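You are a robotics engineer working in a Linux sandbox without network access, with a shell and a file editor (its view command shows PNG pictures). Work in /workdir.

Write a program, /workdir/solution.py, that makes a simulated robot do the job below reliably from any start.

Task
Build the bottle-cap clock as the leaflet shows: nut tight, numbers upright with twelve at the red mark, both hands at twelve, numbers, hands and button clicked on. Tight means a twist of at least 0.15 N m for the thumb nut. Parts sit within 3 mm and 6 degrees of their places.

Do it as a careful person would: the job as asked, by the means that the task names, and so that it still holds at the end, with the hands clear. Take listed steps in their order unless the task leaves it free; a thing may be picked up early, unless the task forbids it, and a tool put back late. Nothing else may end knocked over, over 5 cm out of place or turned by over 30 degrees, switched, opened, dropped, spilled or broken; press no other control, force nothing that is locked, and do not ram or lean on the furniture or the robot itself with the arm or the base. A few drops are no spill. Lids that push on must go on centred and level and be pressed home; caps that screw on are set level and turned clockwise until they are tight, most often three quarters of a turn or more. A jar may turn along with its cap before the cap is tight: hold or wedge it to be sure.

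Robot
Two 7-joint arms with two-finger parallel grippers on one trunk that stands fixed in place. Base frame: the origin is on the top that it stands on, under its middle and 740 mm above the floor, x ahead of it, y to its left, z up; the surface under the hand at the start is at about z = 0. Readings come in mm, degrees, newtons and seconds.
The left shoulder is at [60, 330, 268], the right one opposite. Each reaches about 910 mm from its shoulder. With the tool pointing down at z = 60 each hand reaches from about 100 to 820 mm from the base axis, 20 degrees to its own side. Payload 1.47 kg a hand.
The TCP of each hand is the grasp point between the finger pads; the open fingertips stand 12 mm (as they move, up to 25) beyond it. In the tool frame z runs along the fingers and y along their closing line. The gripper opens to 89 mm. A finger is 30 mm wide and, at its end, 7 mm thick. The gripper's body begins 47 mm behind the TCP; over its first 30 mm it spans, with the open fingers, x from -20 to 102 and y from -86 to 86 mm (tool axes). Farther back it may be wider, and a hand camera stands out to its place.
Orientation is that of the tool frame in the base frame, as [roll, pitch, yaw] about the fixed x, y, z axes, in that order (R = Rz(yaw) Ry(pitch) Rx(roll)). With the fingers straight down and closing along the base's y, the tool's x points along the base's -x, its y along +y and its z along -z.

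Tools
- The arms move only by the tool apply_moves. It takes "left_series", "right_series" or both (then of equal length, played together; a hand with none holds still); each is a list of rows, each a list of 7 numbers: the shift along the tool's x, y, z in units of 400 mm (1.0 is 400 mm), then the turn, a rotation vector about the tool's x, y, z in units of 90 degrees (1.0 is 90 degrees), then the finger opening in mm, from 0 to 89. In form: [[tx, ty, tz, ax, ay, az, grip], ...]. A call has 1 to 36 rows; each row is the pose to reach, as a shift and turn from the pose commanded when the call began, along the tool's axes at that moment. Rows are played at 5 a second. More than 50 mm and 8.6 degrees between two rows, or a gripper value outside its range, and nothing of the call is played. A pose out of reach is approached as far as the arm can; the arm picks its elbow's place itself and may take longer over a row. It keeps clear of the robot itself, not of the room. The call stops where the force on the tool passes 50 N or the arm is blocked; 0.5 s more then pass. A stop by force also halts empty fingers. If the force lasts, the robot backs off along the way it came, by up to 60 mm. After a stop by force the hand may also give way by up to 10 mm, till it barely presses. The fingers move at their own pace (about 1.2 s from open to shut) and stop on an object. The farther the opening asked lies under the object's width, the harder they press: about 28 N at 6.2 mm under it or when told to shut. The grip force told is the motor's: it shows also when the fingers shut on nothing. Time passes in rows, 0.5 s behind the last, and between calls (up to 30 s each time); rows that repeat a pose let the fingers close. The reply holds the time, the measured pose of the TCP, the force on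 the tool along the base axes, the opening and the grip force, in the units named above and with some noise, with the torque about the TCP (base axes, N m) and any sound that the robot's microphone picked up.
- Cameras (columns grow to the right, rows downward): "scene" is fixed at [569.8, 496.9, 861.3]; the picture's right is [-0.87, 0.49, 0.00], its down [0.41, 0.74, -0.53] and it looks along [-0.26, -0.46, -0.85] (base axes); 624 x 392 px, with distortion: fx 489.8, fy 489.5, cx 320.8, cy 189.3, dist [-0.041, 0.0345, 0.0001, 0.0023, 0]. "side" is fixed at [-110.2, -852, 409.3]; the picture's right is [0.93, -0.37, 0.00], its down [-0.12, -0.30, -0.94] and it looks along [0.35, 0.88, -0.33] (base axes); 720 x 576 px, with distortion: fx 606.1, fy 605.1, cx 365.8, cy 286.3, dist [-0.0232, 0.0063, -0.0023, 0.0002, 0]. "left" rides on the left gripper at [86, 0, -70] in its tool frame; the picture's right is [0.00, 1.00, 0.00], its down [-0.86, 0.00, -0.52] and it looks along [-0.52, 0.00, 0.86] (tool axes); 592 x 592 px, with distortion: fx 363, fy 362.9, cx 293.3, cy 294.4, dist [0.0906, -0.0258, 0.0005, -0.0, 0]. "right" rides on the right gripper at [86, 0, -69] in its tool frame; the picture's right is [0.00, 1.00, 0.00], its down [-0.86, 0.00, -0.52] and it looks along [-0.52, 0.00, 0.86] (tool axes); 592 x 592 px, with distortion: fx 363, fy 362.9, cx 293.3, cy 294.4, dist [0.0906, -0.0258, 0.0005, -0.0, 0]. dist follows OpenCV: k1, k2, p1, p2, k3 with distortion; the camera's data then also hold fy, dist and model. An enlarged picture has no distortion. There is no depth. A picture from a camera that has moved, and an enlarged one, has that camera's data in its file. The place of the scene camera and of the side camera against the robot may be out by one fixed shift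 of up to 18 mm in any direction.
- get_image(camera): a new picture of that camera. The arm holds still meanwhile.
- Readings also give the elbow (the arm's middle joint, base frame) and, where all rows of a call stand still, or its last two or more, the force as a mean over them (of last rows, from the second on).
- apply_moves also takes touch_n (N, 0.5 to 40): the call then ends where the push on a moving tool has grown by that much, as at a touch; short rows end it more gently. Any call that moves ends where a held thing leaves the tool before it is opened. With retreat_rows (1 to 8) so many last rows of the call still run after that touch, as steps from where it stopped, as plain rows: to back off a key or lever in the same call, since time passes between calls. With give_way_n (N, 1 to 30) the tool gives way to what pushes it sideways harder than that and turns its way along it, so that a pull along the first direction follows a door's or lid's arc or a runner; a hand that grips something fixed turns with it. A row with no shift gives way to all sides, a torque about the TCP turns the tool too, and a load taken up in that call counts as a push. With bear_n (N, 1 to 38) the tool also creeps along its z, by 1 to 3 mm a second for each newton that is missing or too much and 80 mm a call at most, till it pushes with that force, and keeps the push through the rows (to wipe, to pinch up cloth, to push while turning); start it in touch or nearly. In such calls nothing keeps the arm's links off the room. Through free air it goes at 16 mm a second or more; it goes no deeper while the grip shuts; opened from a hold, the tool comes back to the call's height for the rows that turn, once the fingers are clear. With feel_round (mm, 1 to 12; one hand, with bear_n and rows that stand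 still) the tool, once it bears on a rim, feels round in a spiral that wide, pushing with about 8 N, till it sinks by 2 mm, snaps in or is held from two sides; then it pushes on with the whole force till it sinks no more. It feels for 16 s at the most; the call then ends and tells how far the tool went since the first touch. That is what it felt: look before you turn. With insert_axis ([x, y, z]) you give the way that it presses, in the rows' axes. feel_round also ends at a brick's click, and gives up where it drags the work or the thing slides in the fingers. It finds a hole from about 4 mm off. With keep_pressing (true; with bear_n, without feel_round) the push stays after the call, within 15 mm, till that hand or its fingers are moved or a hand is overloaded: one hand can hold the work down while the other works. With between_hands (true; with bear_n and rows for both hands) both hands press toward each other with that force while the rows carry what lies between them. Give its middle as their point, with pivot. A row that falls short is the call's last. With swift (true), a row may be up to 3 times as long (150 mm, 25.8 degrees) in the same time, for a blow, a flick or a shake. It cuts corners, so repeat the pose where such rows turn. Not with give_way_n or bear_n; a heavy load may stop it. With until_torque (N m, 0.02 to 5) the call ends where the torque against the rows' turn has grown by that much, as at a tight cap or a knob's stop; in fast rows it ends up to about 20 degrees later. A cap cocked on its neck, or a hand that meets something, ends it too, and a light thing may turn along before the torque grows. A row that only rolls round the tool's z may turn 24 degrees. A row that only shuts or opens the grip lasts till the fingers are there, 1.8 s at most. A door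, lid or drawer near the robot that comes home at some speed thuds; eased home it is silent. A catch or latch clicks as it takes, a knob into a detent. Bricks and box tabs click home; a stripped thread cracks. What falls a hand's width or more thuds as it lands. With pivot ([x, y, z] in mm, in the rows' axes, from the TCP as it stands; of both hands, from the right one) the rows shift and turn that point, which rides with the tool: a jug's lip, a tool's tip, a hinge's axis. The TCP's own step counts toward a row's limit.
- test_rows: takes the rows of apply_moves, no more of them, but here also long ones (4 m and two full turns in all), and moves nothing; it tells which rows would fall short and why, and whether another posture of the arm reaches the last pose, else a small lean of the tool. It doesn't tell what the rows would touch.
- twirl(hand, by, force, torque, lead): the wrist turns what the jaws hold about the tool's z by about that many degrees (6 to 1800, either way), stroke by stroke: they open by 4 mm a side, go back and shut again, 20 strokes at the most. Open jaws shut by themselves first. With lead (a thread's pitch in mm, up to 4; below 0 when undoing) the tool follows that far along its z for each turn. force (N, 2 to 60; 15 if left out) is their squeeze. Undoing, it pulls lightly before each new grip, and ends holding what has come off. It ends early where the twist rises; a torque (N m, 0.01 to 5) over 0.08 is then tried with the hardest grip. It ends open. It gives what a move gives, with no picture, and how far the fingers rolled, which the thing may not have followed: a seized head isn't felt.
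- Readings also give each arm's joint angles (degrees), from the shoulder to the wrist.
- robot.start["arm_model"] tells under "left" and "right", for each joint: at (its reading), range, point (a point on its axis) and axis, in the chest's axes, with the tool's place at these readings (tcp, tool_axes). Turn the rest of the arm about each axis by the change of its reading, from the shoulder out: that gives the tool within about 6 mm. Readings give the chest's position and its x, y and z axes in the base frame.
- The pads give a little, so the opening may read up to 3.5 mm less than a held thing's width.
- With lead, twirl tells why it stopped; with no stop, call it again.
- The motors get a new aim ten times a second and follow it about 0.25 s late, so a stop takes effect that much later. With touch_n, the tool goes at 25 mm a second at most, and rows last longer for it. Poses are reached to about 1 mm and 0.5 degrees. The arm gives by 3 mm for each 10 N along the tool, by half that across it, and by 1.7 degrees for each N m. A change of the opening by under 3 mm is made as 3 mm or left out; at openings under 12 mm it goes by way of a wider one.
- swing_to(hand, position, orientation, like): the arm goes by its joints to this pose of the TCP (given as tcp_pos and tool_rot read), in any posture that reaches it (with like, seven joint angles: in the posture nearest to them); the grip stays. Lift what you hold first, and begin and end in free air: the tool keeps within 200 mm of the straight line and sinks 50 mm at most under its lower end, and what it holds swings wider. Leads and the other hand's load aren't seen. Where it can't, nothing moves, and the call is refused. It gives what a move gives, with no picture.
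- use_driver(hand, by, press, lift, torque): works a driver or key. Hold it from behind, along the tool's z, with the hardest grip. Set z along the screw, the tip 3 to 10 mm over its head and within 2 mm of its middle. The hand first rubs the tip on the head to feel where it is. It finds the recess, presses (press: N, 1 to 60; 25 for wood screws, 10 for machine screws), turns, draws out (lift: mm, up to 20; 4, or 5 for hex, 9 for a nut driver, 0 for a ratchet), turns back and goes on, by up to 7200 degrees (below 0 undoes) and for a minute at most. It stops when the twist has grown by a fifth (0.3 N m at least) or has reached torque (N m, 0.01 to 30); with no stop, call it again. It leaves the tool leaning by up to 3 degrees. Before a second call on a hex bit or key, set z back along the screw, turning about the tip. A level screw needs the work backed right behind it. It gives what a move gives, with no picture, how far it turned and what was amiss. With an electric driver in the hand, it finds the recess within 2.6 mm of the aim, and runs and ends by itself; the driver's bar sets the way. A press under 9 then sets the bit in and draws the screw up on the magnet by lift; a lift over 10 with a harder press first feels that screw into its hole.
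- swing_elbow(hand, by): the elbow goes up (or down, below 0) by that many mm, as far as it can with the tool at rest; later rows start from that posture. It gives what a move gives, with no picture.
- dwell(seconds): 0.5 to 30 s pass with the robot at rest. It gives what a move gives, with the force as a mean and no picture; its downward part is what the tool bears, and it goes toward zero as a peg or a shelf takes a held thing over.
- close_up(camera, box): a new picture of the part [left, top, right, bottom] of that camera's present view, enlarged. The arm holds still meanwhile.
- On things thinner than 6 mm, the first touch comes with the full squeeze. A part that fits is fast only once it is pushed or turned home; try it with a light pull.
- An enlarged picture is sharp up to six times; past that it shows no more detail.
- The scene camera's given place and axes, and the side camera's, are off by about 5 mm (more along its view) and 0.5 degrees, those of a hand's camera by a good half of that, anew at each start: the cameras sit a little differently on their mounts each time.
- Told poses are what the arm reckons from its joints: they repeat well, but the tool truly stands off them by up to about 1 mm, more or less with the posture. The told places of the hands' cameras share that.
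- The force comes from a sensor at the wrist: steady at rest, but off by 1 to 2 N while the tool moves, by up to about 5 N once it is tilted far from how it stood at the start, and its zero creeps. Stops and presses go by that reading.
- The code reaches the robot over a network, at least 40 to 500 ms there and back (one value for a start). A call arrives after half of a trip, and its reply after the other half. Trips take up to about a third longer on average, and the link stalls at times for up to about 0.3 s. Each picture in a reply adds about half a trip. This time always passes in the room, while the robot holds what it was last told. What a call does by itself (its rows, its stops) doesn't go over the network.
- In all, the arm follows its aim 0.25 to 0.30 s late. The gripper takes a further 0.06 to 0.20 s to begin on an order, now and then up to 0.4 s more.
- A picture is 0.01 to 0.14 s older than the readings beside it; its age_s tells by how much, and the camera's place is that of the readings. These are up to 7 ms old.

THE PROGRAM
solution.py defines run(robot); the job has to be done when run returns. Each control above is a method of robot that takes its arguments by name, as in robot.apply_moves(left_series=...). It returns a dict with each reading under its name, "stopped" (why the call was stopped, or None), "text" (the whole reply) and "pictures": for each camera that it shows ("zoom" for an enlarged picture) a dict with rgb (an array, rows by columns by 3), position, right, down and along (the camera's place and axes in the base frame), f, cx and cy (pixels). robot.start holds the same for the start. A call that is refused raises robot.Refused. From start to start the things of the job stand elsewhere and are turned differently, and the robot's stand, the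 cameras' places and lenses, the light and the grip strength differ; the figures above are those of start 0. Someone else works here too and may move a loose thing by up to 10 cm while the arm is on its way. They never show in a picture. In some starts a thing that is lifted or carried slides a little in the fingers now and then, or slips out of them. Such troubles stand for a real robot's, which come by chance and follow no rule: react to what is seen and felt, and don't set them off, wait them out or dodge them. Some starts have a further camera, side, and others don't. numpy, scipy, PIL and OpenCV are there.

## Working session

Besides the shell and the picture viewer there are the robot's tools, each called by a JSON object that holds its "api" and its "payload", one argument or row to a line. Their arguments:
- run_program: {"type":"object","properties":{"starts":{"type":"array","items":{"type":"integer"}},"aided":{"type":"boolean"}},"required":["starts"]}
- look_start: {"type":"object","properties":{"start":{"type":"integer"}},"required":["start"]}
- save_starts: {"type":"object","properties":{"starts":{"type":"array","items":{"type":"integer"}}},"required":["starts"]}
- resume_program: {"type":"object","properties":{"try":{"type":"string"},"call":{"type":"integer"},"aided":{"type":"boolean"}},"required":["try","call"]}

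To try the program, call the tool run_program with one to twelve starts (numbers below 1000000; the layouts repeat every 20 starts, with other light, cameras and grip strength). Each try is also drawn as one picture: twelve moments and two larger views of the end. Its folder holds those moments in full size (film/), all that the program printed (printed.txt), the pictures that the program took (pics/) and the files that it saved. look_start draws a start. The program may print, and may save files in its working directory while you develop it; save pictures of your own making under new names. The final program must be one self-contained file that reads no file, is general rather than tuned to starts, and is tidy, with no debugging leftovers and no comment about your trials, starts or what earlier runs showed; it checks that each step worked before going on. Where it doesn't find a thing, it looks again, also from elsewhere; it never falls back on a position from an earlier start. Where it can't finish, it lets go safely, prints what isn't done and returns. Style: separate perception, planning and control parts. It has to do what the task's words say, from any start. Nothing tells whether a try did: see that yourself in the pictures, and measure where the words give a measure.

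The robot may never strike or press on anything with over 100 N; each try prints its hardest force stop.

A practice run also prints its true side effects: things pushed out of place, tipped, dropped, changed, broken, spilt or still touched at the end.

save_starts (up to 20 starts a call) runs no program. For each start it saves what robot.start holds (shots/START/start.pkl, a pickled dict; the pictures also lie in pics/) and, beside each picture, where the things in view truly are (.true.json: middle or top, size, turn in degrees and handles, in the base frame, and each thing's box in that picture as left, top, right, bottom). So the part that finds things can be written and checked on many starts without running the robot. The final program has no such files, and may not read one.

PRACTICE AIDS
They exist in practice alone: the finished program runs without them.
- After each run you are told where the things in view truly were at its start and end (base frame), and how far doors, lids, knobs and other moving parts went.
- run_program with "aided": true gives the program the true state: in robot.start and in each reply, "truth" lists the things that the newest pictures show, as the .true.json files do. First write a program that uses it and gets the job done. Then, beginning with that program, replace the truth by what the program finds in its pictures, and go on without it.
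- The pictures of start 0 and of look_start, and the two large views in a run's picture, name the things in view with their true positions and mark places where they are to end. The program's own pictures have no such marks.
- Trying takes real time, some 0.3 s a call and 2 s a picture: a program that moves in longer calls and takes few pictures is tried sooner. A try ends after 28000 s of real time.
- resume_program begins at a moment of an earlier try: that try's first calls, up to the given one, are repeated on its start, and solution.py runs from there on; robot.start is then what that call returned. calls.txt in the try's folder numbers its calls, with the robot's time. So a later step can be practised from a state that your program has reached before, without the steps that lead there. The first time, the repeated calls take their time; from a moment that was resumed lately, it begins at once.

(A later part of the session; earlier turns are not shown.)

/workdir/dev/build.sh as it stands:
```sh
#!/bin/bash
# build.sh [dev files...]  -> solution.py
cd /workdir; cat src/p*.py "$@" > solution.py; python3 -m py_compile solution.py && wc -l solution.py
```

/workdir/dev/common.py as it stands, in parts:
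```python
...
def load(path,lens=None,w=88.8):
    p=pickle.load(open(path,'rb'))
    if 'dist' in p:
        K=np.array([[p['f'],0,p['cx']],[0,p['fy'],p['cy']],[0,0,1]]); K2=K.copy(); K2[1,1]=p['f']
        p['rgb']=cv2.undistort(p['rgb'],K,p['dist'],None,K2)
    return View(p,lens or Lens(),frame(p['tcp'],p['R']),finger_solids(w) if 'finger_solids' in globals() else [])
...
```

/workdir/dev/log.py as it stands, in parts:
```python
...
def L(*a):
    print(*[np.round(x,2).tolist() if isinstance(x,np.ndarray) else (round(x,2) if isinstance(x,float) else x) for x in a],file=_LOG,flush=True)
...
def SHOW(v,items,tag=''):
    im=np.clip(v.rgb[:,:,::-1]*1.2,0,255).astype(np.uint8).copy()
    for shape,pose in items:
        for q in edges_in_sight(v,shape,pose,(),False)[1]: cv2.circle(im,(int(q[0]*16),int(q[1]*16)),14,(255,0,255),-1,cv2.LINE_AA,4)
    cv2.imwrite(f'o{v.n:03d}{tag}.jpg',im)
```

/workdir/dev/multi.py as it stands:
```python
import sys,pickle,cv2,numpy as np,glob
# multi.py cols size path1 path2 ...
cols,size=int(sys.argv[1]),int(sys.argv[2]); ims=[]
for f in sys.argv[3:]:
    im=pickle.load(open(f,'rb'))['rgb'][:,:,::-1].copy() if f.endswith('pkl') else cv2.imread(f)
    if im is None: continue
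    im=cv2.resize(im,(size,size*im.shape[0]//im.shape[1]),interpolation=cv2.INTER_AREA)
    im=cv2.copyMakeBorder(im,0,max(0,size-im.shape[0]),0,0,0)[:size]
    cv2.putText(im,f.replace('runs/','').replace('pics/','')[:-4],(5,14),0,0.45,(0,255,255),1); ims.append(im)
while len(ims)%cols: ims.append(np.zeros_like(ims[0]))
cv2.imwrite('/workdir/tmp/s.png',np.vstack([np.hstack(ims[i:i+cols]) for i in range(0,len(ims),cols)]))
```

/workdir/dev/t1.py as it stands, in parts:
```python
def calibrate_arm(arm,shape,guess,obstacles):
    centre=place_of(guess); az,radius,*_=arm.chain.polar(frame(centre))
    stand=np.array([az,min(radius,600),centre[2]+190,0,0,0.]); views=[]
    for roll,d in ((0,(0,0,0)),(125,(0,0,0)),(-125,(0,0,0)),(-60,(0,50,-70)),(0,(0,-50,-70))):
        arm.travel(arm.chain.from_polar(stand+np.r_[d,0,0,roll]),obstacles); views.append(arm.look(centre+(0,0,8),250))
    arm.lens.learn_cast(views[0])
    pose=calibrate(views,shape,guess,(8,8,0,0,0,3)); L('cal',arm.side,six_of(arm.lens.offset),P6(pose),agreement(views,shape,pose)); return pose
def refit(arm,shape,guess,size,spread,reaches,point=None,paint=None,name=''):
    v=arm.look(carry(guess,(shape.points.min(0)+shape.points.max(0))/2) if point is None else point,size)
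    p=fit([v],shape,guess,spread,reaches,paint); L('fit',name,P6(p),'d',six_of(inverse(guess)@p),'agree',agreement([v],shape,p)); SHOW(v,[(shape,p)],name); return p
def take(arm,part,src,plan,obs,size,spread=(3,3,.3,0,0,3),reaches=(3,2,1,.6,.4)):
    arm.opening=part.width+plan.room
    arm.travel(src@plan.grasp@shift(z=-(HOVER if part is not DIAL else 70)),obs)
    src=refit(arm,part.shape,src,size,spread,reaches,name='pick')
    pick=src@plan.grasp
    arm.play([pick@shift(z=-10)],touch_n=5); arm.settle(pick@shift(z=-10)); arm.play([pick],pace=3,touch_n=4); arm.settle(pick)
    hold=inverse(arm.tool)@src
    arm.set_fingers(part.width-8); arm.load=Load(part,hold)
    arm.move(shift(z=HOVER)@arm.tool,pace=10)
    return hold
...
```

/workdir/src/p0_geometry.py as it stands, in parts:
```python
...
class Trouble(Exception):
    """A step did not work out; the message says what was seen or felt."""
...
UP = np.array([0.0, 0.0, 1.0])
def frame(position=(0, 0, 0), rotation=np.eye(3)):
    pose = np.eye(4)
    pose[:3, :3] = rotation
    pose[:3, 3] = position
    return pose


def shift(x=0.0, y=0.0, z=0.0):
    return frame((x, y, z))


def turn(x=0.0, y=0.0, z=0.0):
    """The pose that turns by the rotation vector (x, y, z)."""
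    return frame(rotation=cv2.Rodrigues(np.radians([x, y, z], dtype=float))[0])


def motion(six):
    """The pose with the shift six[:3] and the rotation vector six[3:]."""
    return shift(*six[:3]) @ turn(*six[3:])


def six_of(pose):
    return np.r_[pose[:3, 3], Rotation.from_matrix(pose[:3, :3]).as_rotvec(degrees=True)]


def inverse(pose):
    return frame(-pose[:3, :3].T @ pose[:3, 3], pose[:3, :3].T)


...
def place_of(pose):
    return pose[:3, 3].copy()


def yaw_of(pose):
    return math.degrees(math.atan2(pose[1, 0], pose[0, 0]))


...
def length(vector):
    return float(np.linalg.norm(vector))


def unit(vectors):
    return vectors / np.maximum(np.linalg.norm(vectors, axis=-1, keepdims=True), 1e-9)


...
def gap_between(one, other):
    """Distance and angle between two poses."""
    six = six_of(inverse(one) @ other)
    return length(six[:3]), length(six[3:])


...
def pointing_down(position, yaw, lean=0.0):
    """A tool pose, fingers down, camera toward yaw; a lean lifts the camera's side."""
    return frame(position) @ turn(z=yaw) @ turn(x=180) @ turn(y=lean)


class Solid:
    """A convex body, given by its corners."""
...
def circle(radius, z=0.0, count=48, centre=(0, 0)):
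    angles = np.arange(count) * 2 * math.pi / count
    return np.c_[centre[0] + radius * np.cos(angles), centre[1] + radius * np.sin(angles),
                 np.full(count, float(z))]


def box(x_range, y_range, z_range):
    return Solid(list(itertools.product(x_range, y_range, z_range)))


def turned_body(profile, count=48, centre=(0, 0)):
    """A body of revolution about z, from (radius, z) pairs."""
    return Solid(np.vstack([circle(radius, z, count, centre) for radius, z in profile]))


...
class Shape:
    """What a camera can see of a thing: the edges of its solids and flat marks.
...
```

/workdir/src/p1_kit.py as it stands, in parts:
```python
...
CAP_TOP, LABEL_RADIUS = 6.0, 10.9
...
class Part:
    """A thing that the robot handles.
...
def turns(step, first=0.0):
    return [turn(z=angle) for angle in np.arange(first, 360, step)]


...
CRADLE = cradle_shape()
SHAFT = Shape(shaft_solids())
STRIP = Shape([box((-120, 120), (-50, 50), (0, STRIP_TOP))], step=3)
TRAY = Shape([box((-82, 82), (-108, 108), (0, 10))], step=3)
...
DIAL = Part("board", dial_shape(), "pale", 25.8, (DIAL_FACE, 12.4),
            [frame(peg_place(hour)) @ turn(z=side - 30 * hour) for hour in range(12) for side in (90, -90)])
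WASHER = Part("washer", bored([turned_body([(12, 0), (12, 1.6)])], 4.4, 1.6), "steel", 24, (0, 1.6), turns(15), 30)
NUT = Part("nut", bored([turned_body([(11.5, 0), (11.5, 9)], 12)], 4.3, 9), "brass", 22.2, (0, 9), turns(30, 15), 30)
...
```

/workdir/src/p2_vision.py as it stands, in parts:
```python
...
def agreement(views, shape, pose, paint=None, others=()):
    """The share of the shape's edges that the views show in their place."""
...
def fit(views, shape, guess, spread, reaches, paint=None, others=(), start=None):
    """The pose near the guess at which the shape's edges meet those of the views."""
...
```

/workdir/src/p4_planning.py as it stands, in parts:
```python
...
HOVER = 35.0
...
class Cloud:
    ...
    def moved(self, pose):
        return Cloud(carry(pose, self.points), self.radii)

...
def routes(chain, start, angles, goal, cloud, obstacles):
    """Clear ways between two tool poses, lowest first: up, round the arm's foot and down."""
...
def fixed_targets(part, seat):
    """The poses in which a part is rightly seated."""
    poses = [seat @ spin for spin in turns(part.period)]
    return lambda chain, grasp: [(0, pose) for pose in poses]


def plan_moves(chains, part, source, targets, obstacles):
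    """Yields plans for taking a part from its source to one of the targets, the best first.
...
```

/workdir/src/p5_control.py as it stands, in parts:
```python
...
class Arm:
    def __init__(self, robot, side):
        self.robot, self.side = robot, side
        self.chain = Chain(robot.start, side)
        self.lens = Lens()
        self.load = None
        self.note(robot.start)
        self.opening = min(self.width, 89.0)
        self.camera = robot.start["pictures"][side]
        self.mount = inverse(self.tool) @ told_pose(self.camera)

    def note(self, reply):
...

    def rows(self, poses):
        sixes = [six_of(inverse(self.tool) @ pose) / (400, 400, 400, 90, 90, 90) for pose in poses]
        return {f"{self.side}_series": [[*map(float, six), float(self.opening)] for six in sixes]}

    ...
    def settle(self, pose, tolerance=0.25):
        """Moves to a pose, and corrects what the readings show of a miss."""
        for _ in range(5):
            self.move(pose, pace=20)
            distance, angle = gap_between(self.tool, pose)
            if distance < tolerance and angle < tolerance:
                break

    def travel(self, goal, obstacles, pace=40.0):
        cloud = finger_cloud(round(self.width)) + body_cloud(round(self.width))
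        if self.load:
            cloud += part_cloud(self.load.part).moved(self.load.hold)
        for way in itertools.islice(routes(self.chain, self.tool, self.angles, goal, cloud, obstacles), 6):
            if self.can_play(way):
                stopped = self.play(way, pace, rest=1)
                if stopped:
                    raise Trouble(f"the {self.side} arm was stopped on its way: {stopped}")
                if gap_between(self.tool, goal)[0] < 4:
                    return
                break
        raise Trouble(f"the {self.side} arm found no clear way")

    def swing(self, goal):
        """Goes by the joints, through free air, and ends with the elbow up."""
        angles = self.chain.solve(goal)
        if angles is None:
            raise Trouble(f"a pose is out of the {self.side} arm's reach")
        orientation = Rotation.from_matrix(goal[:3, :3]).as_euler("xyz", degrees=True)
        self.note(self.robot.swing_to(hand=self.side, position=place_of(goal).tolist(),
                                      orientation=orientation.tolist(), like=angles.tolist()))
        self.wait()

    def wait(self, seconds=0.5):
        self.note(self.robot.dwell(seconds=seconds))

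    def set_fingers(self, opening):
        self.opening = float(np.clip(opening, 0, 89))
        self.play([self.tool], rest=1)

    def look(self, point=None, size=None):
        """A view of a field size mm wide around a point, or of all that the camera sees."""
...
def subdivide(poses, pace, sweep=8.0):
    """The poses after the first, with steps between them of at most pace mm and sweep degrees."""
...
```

View /workdir/tmp/s.png

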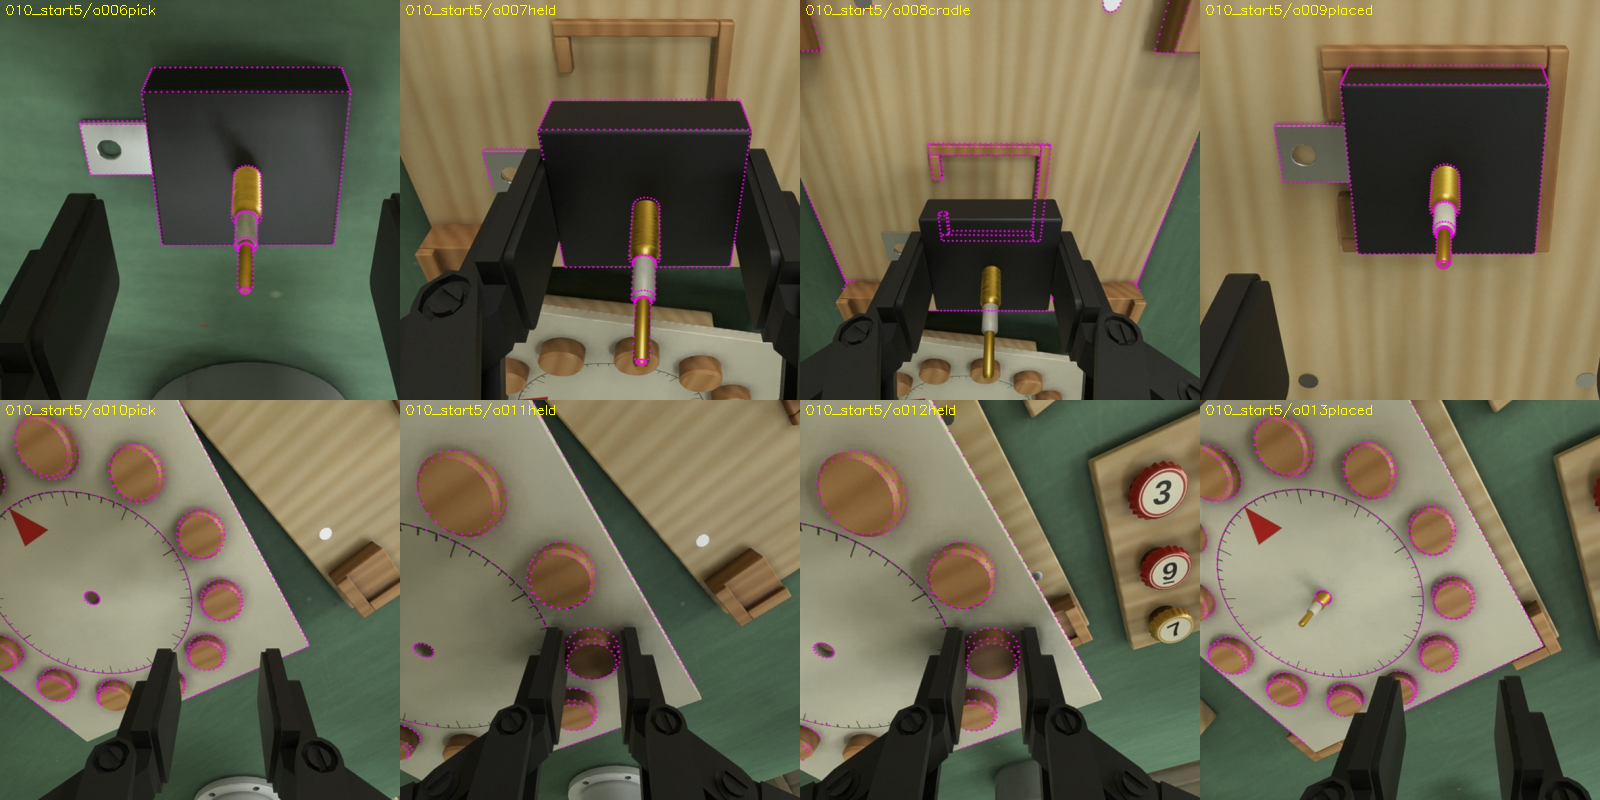

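{"api": "run_program", "payload": {
  "starts": [5]
}}

```text
start 5: the program ran to its end; ended at 75 s after 45 calls; force stops 0; side effects: none; picture: runs/011_start5/film.png
truly, at the start (base frame, mm): clock movement middle [160.0, 28.0, 29.0], turned 6.0 degrees; clock face board middle [370.0, 182.0, 42.0], turned -103.0 degrees; steel washer middle [408.0, -218.0, 21.0], turned -86.0 degrees; number cap middle [205.0, -221.0, 26.0], turned -85.0 degrees; number cap middle [199.0, -273.0, 26.0], turned -122.0 degrees; number cap middle [193.0, -325.0, 26.0], turned -92.0 degrees; number cap middle [186.0, -376.0, 26.0], turned -67.0 degrees; number cap middle [257.0, -228.0, 26.0], turned -107.0 degrees; number cap middle [251.0, -279.0, 26.0], turned -79.0 degrees; number cap middle [244.0, -331.0, 26.0], turned -129.0 degrees; number cap middle [238.0, -383.0, 26.0], turned -89.0 degrees; number cap middle [309.0, -234.0, 26.0], turned -112.0 degrees; number cap middle [302.0, -286.0, 26.0], turned -73.0 degrees; number cap middle [296.0, -337.0, 26.0], turned -103.0 degrees; number cap middle [289.0, -389.0, 26.0], turned -62.0 degrees; thumb nut middle [477.0, -280.0, 15.0], turned 73.0 degrees
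truly, at the end (base frame, mm): clock movement middle [160.0, 28.0, 29.0], turned 6.0 degrees; clock face board middle [370.0, 182.0, 42.0], turned -103.0 degrees; steel washer middle [408.0, -218.0, 21.0], turned -86.0 degrees; number cap middle [205.0, -221.0, 26.0], turned -85.0 degrees; number cap middle [199.0, -273.0, 26.0], turned -122.0 degrees; number cap middle [193.0, -325.0, 26.0], turned -92.0 degrees; number cap middle [186.0, -376.0, 26.0], turned -67.0 degrees; number cap middle [257.0, -228.0, 26.0], turned -107.0 degrees; number cap middle [251.0, -279.0, 26.0], turned -79.0 degrees; number cap middle [244.0, -331.0, 26.0], turned -129.0 degrees; number cap middle [238.0, -383.0, 26.0], turned -89.0 degrees; number cap middle [309.0, -234.0, 26.0], turned -112.0 degrees; number cap middle [302.0, -286.0, 26.0], turned -73.0 degrees; number cap middle [296.0, -337.0, 26.0], turned -103.0 degrees; number cap middle [289.0, -389.0, 26.0], turned -62.0 degrees; thumb nut middle [477.0, -280.0, 15.0], turned 73.0 degrees
```

```bash
cd /workdir && cut -c1-200 runs/011_start5/log.txt | tr -s ' '
```

```text
 l 3.6 [295.5, 440.4, 330.2, 25.1, 0.1] w 88.7 F [0.3, 0.3, -0.1]
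 l 5.0 [295.2, 440.1, 330.0, 24.9, 0.1] w 88.7 F [0.2, 0.3, -0.1]
 r 8.7 [399.8, -99.6, 150.1, 20.2, 0.3] w 88.7 F [0.3, -0.2, 0.0]
 r 10.1 [400.1, -99.8, 150.2, 20.1, 0.2] w 88.7 F [0.0, -0.3, 0.0]
[0. 0. 0. 0.] err [ 0.16 -0.15 -0.2 -0.1 -0.2 -0.1 ] q [ 32.5 -4.9 1.6 136.1 0.1 49.1 13.9]
[0. 0. 0. 0.] err [ 0.16 -0.15 -0.2 -0.1 -0.2 -0.1 ] q [ 32.5 -4.9 1.6 136.1 0.1 49.1 13.9]
x step 0.05
[0.05 0. 0. 0. ] err [ 0.11 -0.15 -0.2 -0.1 -0.2 -0.1 ] q [ 32.5 -4.9 1.6 136.1 0.1 49.1 13.9]
[0.1 0. 0. 0. ] err [ 0.06 -0.15 -0.2 -0.1 -0.2 -0.1 ] q [ 32.5 -4.9 1.6 136.1 0.1 49.1 13.9]
[0.15 0. 0. 0. ] err [ 0.01 -0.15 -0.2 -0.1 -0.2 -0.1 ] q [ 32.5 -4.9 1.6 136.1 0.1 49.1 13.9]
[0.2 0. 0. 0. ] err [-0.04 -0.15 -0.2 -0.1 -0.2 -0.1 ] q [ 32.5 -4.9 1.6 136.1 0.1 49.1 13.9]
x step 0.2
[0.4 0. 0. 0. ] err [-0.24 -0.15 -0.2 -0.1 -0.2 -0.1 ] q [ 32.5 -4.9 1.6 136.1 0.1 49.1 13.9]
[0.6 0. 0. 0. ] err [-0.44 -0.15 -0.2 -0.1 -0.2 -0.1 ] q [ 32.5 -4.9 1.6 136.1 0.1 49.1 13.9]
[0.8 0. 0. 0. ] err [ 0.52 0.16 -0.1 -0.1 -0.2 -0.1 ] q [ 32.5 -4.8 1.6 136. 0.1 49.1 13.9]
[1. 0. 0. 0.] err [ 0.26 0.03 0. -0.1 -0.2 -0.1 ] q [ 32.5 -4.8 1.6 136. 0.1 49.1 13.9]
[1.2 0. 0. 0. ] err [ 0.06 0.03 0. -0.1 -0.2 -0.1 ] q [ 32.5 -4.8 1.6 136. 0.1 49.1 13.9]
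[1.4 0. 0. 0. ] err [-0.14 0.03 0. -0.1 -0.2 -0.1 ] q [ 32.5 -4.8 1.6 136. 0.1 49.1 13.9]
x step -0.2
[1.2 0. 0. 0. ] err [ 0.06 0.03 0. -0.1 -0.2 -0.1 ] q [ 32.5 -4.8 1.6 136. 0.1 49.1 13.9]
[1. 0. 0. 0.] err [ 0.26 0.03 0. -0.1 -0.2 -0.1 ] q [ 32.5 -4.8 1.6 136. 0.1 49.1 13.9]
[0.8 0. 0. 0. ] err [ 0.46 0.03 0. -0.1 -0.2 -0.1 ] q [ 32.5 -4.8 1.6 136. 0.1 49.1 13.9]
[0.6 0. 0. 0. ] err [ 0.66 0.03 0. -0.1 -0.2 -0.1 ] q [ 32.5 -4.8 1.6 136. 0.1 49.1 13.9]
[0.4 0. 0. 0. ] err [ 0.86 0.03 0. -0.1 -0.2 -0.1 ] q [ 32.5 -4.8 1.6 136. 0.1 49.1 13.9]
x step 0.5
[0.9 0. 0. 0. ] err [ 0.36 0.03 0. -0.1 -0.2 -0.1 ] q [ 32.5 -4.8 1.6 136. 0.1 49.1 13.9]
[1.4 0. 0. 0. ] err [-0.14 0.03 0. -0.1 -0.2 -0.1 ] q [ 32.5 -4.8 1.6 136. 0.1 49.1 13.9]
[1.9 0. 0. 0. ] err [ 0.53 0.03 0. -0.1 -0.2 -0.1 ] q [ 32.4 -4.5 1.6 135.7 0.1 49.1 13.8]
[2.4 0. 0. 0. ] err [-0.06 0. 0. -0.1 -0.2 -0.1 ] q [ 32.4 -4.5 1.6 135.7 0.1 49.1 13.8]
x step -1
[1.4 0. 0. 0. ] err [ 0.94 0. 0. -0.1 -0.2 -0.1 ] q [ 32.4 -4.5 1.6 135.7 0.1 49.1 13.8]
[0.4 0. 0. 0. ] err [ 0.26 0.24 -0.1 -0.1 -0.2 -0.1 ] q [ 32.5 -4.8 1.6 136. 0.1 49. 13.9]
[-0.6 0. 0. 0. ] err [ 0.09 0.24 0.1 -0.1 -0.2 -0.1 ] q [ 32.5 -5.1 1.6 136.3 0.1 49. 13.9]
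[-1.6 0. 0. 0. ] err [ 0.38 -0.44 0.2 -0.1 -0.2 -0.1 ] q [ 32.5 -5.2 1.7 136.4 0.1 49. 14. ]
roll
[-1.6 0. 0. 0.15] err [ 0.38 -0.44 0.2 -0.1 -0.2 -0.25] q [ 32.5 -5.2 1.7 136.4 0.2 49. 14. ]
[-1.6 0. 0. 0.3] err [ 0.38 -0.44 0.3 -0.1 -0.2 0.1 ] q [ 32.5 -5.2 1.7 136.4 0.2 49. 14.5]
[-1.6 0. 0. 0.45] err [ 0.38 -0.44 0.3 -0.1 -0.2 -0.05] q [ 32.5 -5.2 1.7 136.4 0.2 49. 14.5]
[-1.6 0. 0. 0.6] err [ 0.38 -0.44 0.2 -0.1 -0.2 -0.2 ] q [ 32.5 -5.2 1.7 136.4 0.2 49. 14.5]
[-1.6 0. 0. 0.75] err [ 0.38 -0.44 0.2 -0.1 -0.2 -0.35] q [ 32.5 -5.2 1.7 136.4 0.2 49. 14.5]
z slow
[-1.6 0. 4. 0.75] err [ 0.23 0.25 0.1 -0.1 -0.2 0.15] q [ 32.4 -4.8 1.7 136.8 0.1 48.2 14.9]
[-1.6 0. 8. 0.75] err [ 0.2 0.34 0.3 -0.1 -0.2 0.15] q [ 32.4 -4.4 1.7 137.1 0.1 47.6 14.9]
[-1.6 0. 12. 0.75] err [ 0.27 0.15 0.3 -0.1 -0.2 0.15] q [ 32.4 -3.9 1.7 137.4 0.1 46.8 14.9]
[-1.6 0. 16. 0.75] err [ 0.3 0.06 -0.3 -0.1 -0.2 0.15] q [ 32.3 -3.6 1.8 137.6 0.1 46.2 14.9]
[-1.6 0. 20. 0.75] err [ 0.17 0.12 -0.1 -0.1 -0.2 0.15] q [ 32.3 -3.1 1.8 137.9 0.1 45.4 15. ]
z touch
[-1.6 0. 24. 0.75] err [ 0.61 0.38 0.1 -0.1 -0.2 0.15] q [ 32.3 -2.6 1.8 138.1 0.1 44.7 15. ]
[-1.6 0. 28. 0.75] err [ 0.51 0.35 0.3 -0.1 -0.2 0.15] q [ 32.3 -2.1 1.8 138.4 0.1 44. 15. ]
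[-1.6 0. 32. 0.75] err [ 0.62 0.07 0. -0.1 -0.2 0.15] q [ 32.3 -1.6 1.8 138.6 0. 43.3 15. ]
rest
[-1.6 0. 28. 0.75] err [ 0.56 -0.06 0. -0.1 -0.2 0.15] q [ 32.2 -2.2 1.9 138.4 0.1 44. 15. ]
[-1.6 0. 24. 0.75] err [ 0.3 0.06 -0.2 -0.1 -0.2 0.15] q [ 32.2 -2.7 1.9 138.2 0.1 44.7 15. ]
[-1.6 0. 20. 0.75] err [ 0.1 0.31 -0.1 -0.1 -0.2 0.15] q [ 32.2 -3.1 1.9 137.9 0.1 45.4 14.9]
```

```bash
cd /workdir && df -h . | tail -1 && du -sh runs && python3 - <<'EOF'
s=open('src/p5_control.py').read()
a=s.index('    def rows(self, poses):'); b=s.index('    def travel(self')
s=s[:a]+'''    def reckon(self, aim=None):
        """Keeps track of the commanded pose, from which rows count; the tool strays about it a little."""
        self.readings = 1 if aim is None else min(self.readings + 1, 6)
        self.aim = self.tool if aim is None else aim @ motion(six_of(inverse(aim) @ self.tool) / self.readings)

    def rows(self, poses):
        """The rows that lead through the poses; their turns run on past half a circle."""
        rows, before = [], np.zeros(3)
        for pose in poses:
            six = six_of(inverse(self.aim) @ pose)
            before = min((six[3:] - extra * unit(six[3:]) for extra in (0, 360)), key=lambda way: length(way - before))
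            rows.append([*map(float, six[:3] / 400), *map(float, before / 90), self.opening])
        return {f"{self.side}_series": rows}

    def play(self, poses, pace=40.0, rest=0, **options):
        """Moves through the poses, pace mm a row at most; tells why it was stopped, if it was."""
        steps = subdivide([self.aim, *poses], pace)
        steps += steps[-1:] * rest
        while steps:
            count = 1
            while count < min(len(steps), 36) and gap_between(self.aim, steps[count])[1] < 165:
                count += 1
            start, end = self.aim, steps[count - 1]
            self.note(self.robot.apply_moves(**self.rows(steps[:count]), **options))
            if self.reply["stopped"] and "touch_n" in options:
                way = unit(place_of(end) - place_of(start))
                self.aim = frame(place_of(start) + way * (way @ (place_of(self.tool) - place_of(start))), end[:3, :3])
            elif self.reply["stopped"] or "bear_n" in options or gap_between(self.tool, end)[0] > 2:
                self.reckon()
            elif gap_between(start, end)[0] > 10:
                self.reckon(end)
            else:
                self.aim = end
            if self.reply["stopped"]:
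                return self.reply["stopped"]
            steps = steps[count:]
        return None

    def can_play(self, poses):
        rows = self.rows(poses[::math.ceil(len(poses) / 30)] + poses[-1:])
        return "fall short" not in self.robot.test_rows(**rows)["text"]

    def move(self, pose, pace=40.0):
        stopped = self.play([pose], pace, rest=1)
        if stopped or gap_between(self.tool, pose)[0] > 4:
            raise Trouble(f"the {self.side} arm did not get to its pose: {stopped or 'it fell short'}")

    def feel_to(self, pose, push=3.0, pace=3.0):
        """Moves gently toward a pose until something pushes back; tells how many mm are left."""
        way = unit(place_of(pose) - place_of(self.aim))
        self.play([pose], pace, touch_n=push)
        return float(way @ (place_of(pose) - place_of(self.tool)))

'''+s[b:]
s=s.replace("routes(self.chain, self.tool,","routes(self.chain, self.aim,").replace("self.play([self.tool], rest=1)","self.play([self.aim], rest=1)")
s=s.replace("like=angles.tolist()))\n        self.wait()","like=angles.tolist()))\n        self.wait()\n        self.reckon()")
s=s.replace("        self.opening = min(self.width, 89.0)","        self.reckon()\n        self.opening = min(self.width, 89.0)")
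open('src/p5_control.py','w').write(s)
t=open('dev/t1.py').read()
t=t[:t.index('def run')].replace("arm.play([pick@shift(z=-10)],touch_n=5); arm.settle(pick@shift(z=-10)); arm.play([pick],pace=3,touch_n=4); arm.settle(pick)","arm.move(pick@shift(z=-20)); L('left',arm.feel_to(pick))").replace("shift(z=HOVER)@arm.tool","shift(z=HOVER)@arm.aim")
open('dev/t0.py','w').write(t)
EOF
cat > dev/t3.py <<'EOF'

CAP=Part('cap',Shape([turned_body([(16,0),(13.6,6)],24)],[(circle(LABEL_RADIUS,6),UP)]),'pale',32,(0,3),turns(15))
CAPL=Shape([box((-.1,.1),(-.1,.1),(0,.1))],[(circle(LABEL_RADIUS,6),UP)])
def run(robot):
  try:
    robot.start={**_pk.load(open('/workdir/shots/5/start.pkl','rb')),**{k:v for k,v in robot.start.items() if k!='pictures'}}
    a=Arm(robot,'right')
    cr=shift(344.6,-49,0); bd=cr@shift(z=28); st=shift(433.7,-305.8,0)@turn(z=-86); tr=shift(247.4,-305,0)@turn(z=-6.8)
    mk=lambda *it:[s.moved(p) for sh,p in it for s in sh.solids]
    obs=mk((CRADLE,cr),(DIAL.shape,bd),(SHAFT,cr@shift(z=12)),(STRIP,st),(TRAY,tr))+[Solid([(x,y,z) for y in(-500,300) for x,z in((590,0),(800,0),(760,300),(800,300))])]
    bd=calibrate_arm(a,DIAL.shape,bd,obs)
    vs=[]
    for roll in (0,90):
        a.travel(pointing_down(place_of(bd)+(0,0,90),45+roll),obs); vs.append(a.look(place_of(bd)+(0,0,25),60))
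    sh=fit(vs,SHAFT,bd@shift(z=-16),(2,2,.5,0,0,0),(2,1.5,1,.6,.4,.3)); L('shaft',six_of(inverse(bd)@sh),agreement(vs,SHAFT,sh)); [SHOW(v,[(SHAFT,sh)]) for v in vs]
    off=shift(*six_of(inverse(bd)@sh)[:2],0)
    def bring(part,src,z,size,spread,over=46):
        nonlocal bd
        plan=next(plan_moves([a.chain],part,src,fixed_targets(part,bd@off@shift(z=z)),obs))
        hold=take(a,part,src,plan,obs,size,spread)
        a.travel(shift(z=over-z)@plan.target@inverse(hold),obs)
        hold=inverse(a.tool)@refit(a,part.shape,a.tool@hold,size,(1.5,1.5,.3,0,0,spread[5]),(2,1,.6,.4),name='held')
        bd=refit(a,DIAL.shape,bd,220,(2,2,1,.3,.3,1),(2,1,.6),name='dial')
        return bd@off@shift(z=z)@turn(z=yaw_of(plan.target)-yaw_of(bd))@inverse(hold)
    def leave(part):
        a.set_fingers(part.width+5); a.load=None; a.move(shift(z=50)@a.aim,pace=15); a.look(place_of(bd)+(0,0,25),70)
    g=bring(WASHER,shift(407.8,-217.1,20.2),9,40,(3,3,.3,0,0,0))
    a.move(shift(z=36)@g); L('washer left',a.feel_to(g)); leave(WASHER)
    g=bring(NUT,shift(476.7,-278.9,10)@turn(z=12.5),6.6,40,(3,3,.3,0,0,10))
    a.move(shift(z=38)@g); L('nut left',a.feel_to(g,4))
    for i in range(3):
        a.note(robot.twirl(hand='right',by=1800,force=15,torque=0.25,lead=1.0)); a.reckon(); L({k:v for k,v in a.reply.items() if not k.startswith(('left','chest','text','pic'))})
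        a.look(place_of(bd)+(0,0,20),50)
        if a.reply['stopped']: break
    leave(NUT)
  except Exception: L(_tb.format_exc())
  L('real',_tm.time()-_T0)
EOF
dev/build.sh dev/log.py dev/t0.py dev/t3.py
```

```text
/dev/vda        252G  2.1G   80G   3% /
530M	runs
1074 solution.py
```

{"api": "resume_program", "payload": {
  "try": "010_start5",
  "call": 88
}}

```text
start 5: the program ran to its end; ended at 427 s after 60 calls; force stops 0; side effects: none; picture: runs/012_start5/film.png
truly, at the start (base frame, mm): clock movement middle [160.0, 28.0, 29.0], turned 6.0 degrees; clock face board middle [370.0, 182.0, 42.0], turned -103.0 degrees; steel washer middle [408.0, -218.0, 21.0], turned -86.0 degrees; number cap middle [205.0, -221.0, 26.0], turned -85.0 degrees; number cap middle [199.0, -273.0, 26.0], turned -122.0 degrees; number cap middle [193.0, -325.0, 26.0], turned -92.0 degrees; number cap middle [186.0, -376.0, 26.0], turned -67.0 degrees; number cap middle [257.0, -228.0, 26.0], turned -107.0 degrees; number cap middle [251.0, -279.0, 26.0], turned -79.0 degrees; number cap middle [244.0, -331.0, 26.0], turned -129.0 degrees; number cap middle [238.0, -383.0, 26.0], turned -89.0 degrees; number cap middle [309.0, -234.0, 26.0], turned -112.0 degrees; number cap middle [302.0, -286.0, 26.0], turned -73.0 degrees; number cap middle [296.0, -337.0, 26.0], turned -103.0 degrees; number cap middle [289.0, -389.0, 26.0], turned -62.0 degrees; thumb nut middle [477.0, -280.0, 15.0], turned 73.0 degrees
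truly, at the end (base frame, mm): clock movement middle [357.0, -50.0, 41.0], turned -91.0 degrees; clock face board middle [345.0, -50.0, 35.0], turned -91.0 degrees; steel washer middle [345.0, -50.0, 34.0], turned -64.0 degrees; number cap middle [205.0, -221.0, 26.0], turned -85.0 degrees; number cap middle [199.0, -273.0, 26.0], turned -122.0 degrees; number cap middle [193.0, -325.0, 26.0], turned -92.0 degrees; number cap middle [186.0, -376.0, 26.0], turned -67.0 degrees; number cap middle [257.0, -228.0, 26.0], turned -107.0 degrees; number cap middle [251.0, -279.0, 26.0], turned -79.0 degrees; number cap middle [244.0, -331.0, 26.0], turned -129.0 degrees; number cap middle [238.0, -383.0, 26.0], turned -89.0 degrees; number cap middle [309.0, -234.0, 26.0], turned -112.0 degrees; number cap middle [302.0, -286.0, 26.0], turned -73.0 degrees; number cap middle [296.0, -337.0, 26.0], turned -103.0 degrees; number cap middle [289.0, -389.0, 26.0], turned -62.0 degrees; thumb nut middle [345.0, -50.0, 39.0], turned 90.0 degrees
```

```bash
cd /workdir && ls runs | tail -1; cut -c1-700 runs/012*/log.txt
```

```text
012_start5
  r 166.4 [344.6, -48.8, 218.4, 44.7, 0.1] w 88.7 F [0.0, 0.0, -0.2]
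  view 1 r
  r 174.2 [345.2, -49.5, 217.7, 169.3, 0.2] w 88.7 F [0.0, -0.4, -0.3]
  view 2 r
  r 182.6 [344.7, -49.1, 217.6, 9.6, 0.1] w 88.7 F [0.2, -0.3, -0.4]
  r 187.6 [345.1, -49.4, 217.6, -80.2, 0.2] w 88.7 F [0.2, -0.2, -0.2]
  view 3 r
  r 193.2 [381.0, -13.9, 147.9, -15.3, 0.1] w 88.7 F [0.2, -0.4, -0.3]
  view 4 r
  r 198.2 [308.9, -83.9, 147.9, 44.4, 0.2] w 88.7 F [0.2, -0.2, -0.2]
  view 5 r
cal right [-2.12, 1.5, 5.17, -0.29, -0.11, 0.37] [345.12, -49.62, 28.0, 0.04, 0.0] 0.77
  r 201.7 [345.4, -49.3, 118.5, 44.9, 0.1] w 88.7 F [0.2, -0.3, -0.5]
  view 6 r
  r 208.2 [345.3, -49.8, 117.6, 134.8, 0.1] w 88.7 F [0.1, -0.4, -0.2]
  view 7 r
shaft [-0.65, -0.35, -17.21, 0.0, 0.0, 0.0] 0.69
  r 215.9 [408.1, -217.8, 78.1, 14.9, 0.2] w 31.6 F [-0.1, -0.3, -0.3]
  view 8 r
fit pick [408.38, -217.67, 20.21, 0.0, 0.0] d [0.58, -0.57, 0.01, 0.0, 0.0, 0.0] agree 1.0
  r 217.9 [408.5, -218.1, 63.5, 15.0, 0.2] w 31.6 F [0.2, -0.1, -0.3]
  r 220.2 [408.3, -217.5, 43.4, 15.0, 0.1] w 31.6 F [0.0, -0.3, -0.3]
left 0.22
  r 222.5 [408.1, -217.6, 43.3, 15.0, 0.1] w 23.6 F [0.2, -0.2, -0.2]
  r 224.5 [408.3, -218.0, 78.8, 15.0, 0.1] w 23.6 F [0.1, -0.1, -0.8]
  r 228.1 [344.3, -49.9, 96.9, 45.0, 0.1] w 23.6 F [0.3, -0.3, -0.4]
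  view 9 r
fit held [344.4, -49.06, 73.83, 30.0, 0.22] d [0.41, 0.76, 0.12, 0.0, 0.0, 0.0] agree 0.7
  view 10 r
fit dial [345.03, -49.18, 27.98, 0.07, 0.32] d [-0.09, 0.44, -0.02, -0.31, 0.09, 0.03] agree 0.92
  r 230.6 [344.5, -50.3, 95.7, 45.0, 0.4] w 23.6 F [0.1, 0.0, -0.3]
  r 233.8 [344.1, -49.7, 68.2, 45.0, 0.4] w 23.6 F [0.1, -0.3, -0.3] stopped in row 11 (right hand): the force on the tool changed by as much as was asked; the commanded pose now lies on the row's line, as far along as the tool got
washer left 8.14
  r 235.5 [343.8, -50.6, 68.6, 45.0, 0.4] w 28.5 F [0.2, -0.1, -0.4]
  r 237.4 [344.4, -50.1, 118.6, 45.0, 0.4] w 28.5 F [0.0, -0.2, -0.5]
  view 11 r
  r 242.9 [477.0, -279.4, 72.6, -2.4, 0.2] w 28.5 F [0.0, -0.2, -0.2]
  view 12 r
fit pick [476.74, -279.26, 10.34, 12.7, 0.0] d [-0.04, -0.36, 0.34, 0.0, 0.0, 0.2] agree 0.89
  r 244.9 [476.4, -279.4, 57.4, -2.4, 0.2] w 28.5 F [0.3, -0.3, -0.4]
  r 247.2 [477.1, -279.2, 36.9, -2.4, 0.2] w 28.5 F [0.3, -0.3, -0.3]
left -0.16
  r 249.8 [477.0, -279.3, 37.1, -2.4, 0.2] w 22.0 F [0.1, -0.3, -0.2]
  r 251.7 [476.1, -279.1, 72.0, -2.4, 0.1] w 22.0 F [0.2, -0.3, -1.0]
  r 256.1 [344.4, -49.0, 100.2, 44.8, 0.6] w 22.0 F [0.0, -0.4, -0.5]
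  view 13 r
fit held [344.36, -47.9, 73.77, 59.49, 0.5] d [1.52, 0.51, 0.13, -0.0, 0.0, -0.42] agree 0.91
  view 14 r
fit dial [344.62, -48.77, 27.88, 0.14, 0.32] d [-0.42, 0.41, -0.1, 0.0, -0.0, 0.06] agree 0.9
  r 258.6 [343.6, -50.0, 99.1, 45.3, 0.5] w 22.0 F [0.1, -0.2, -0.6]
  r 262.2 [344.0, -50.0, 67.2, 45.3, 0.5] w 21.1 F [0.7, 0.5, -0.2] stopped in row 13 (right hand): the force on the tool changed by as much as was asked; the commanded pose now lies on the row's line, as far along as the tool got
nut left 6.29
  r 324.9 [345.1, -50.3, 64.4, -104.8, 0.8] w 32.9 F [0.3, -0.2, -0.2] fingers rolled: 1050.0 strokes: 7
{'stopped': None, 'time_s': 324.9, 'right_tcp_pos': [345.1, -50.3, 64.4], 'right_tool_rot': [179.6, 0.7, -104.8], 'right_contact_force': [0.3, -0.2, -0.2], 'right_mean force': [0.2, -0.14, -0.14], 'right_torque': [0.03, 0.05, 0.01], 'right_gripper_width': 32.9, 'right_finger_force': 0.1, 'right_joint angles': [20.1, 4.1, 23.9, 143.6, -1.8, 32.4, 150.3], 'right_elbow': [117.0, -286.0, 556.7], 'fingers rolled': 1050.0, 'strokes': 7}
  view 15 r
  r 386.2 [344.9, -50.0, 62.6, -104.7, 1.1] w 32.9 F [0.0, 0.3, -0.2] fingers rolled: 900.0 strokes: 6
{'stopped': None, 'time_s': 386.2, 'right_tcp_pos': [344.9, -50.0, 62.6], 'right_tool_rot': [-179.7, 1.1, -104.7], 'right_contact_force': [0.0, 0.3, -0.2], 'right_mean force': [-0.08, 0.15, -0.06], 'right_torque': [-0.03, 0.0, 0.0], 'right_gripper_width': 32.9, 'right_finger_force': 0.0, 'right_joint angles': [27.5, 3.9, 16.7, 144.3, -1.7, 31.0, 150.3], 'right_elbow': [114.8, -284.0, 556.8], 'fingers rolled': 900.0, 'strokes': 6}
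  view 16 r
  r 421.7 [344.6, -49.9, 62.6, 65.7, 1.2] w 32.9 F [0.0, 0.2, 0.1] fingers rolled: 243.0 strokes: 4 stopped: the twist at the wrist rose to the torque asked for
{'stopped': 'the twist at the wrist rose to the torque asked for', 'time_s': 421.7, 'right_tcp_pos': [344.6, -49.9, 62.6], 'right_tool_rot': [179.8, -1.2, 65.7], 'right_contact_force': [0.0, 0.2, 0.1], 'right_mean force': [0.21, -0.05, 0.1], 'right_torque': [-0.03, 0.02, 0.0], 'right_gripper_width': 32.9, 'right_finger_force': 0.1, 'right_joint angles': [19.4, 4.0, 24.8, 144.4, -2.8, 30.8, -19.2], 'right_elbow': [117.0, -286.8, 557.1], 'fingers rolled': 243.0, 'strokes': 4}
  view 17 r
  r 423.8 [344.6, -49.9, 62.5, 65.7, 1.2] w 26.7 F [0.2, -0.1, 0.0]
  r 425.8 [344.4, -49.5, 112.8, 65.7, 1.2] w 26.7 F [0.4, -0.1, 0.0]
  view 18 r
real 236.76
```

```bash
cd /workdir && python3 dev/multi.py 4 400 runs/012_start5/o0{06,07,08,09,10,13}*.jpg runs/012_start5/v0{11,15,16,17,18}.pkl runs/012_start5/v004.pkl
```

```text
(no output)
```

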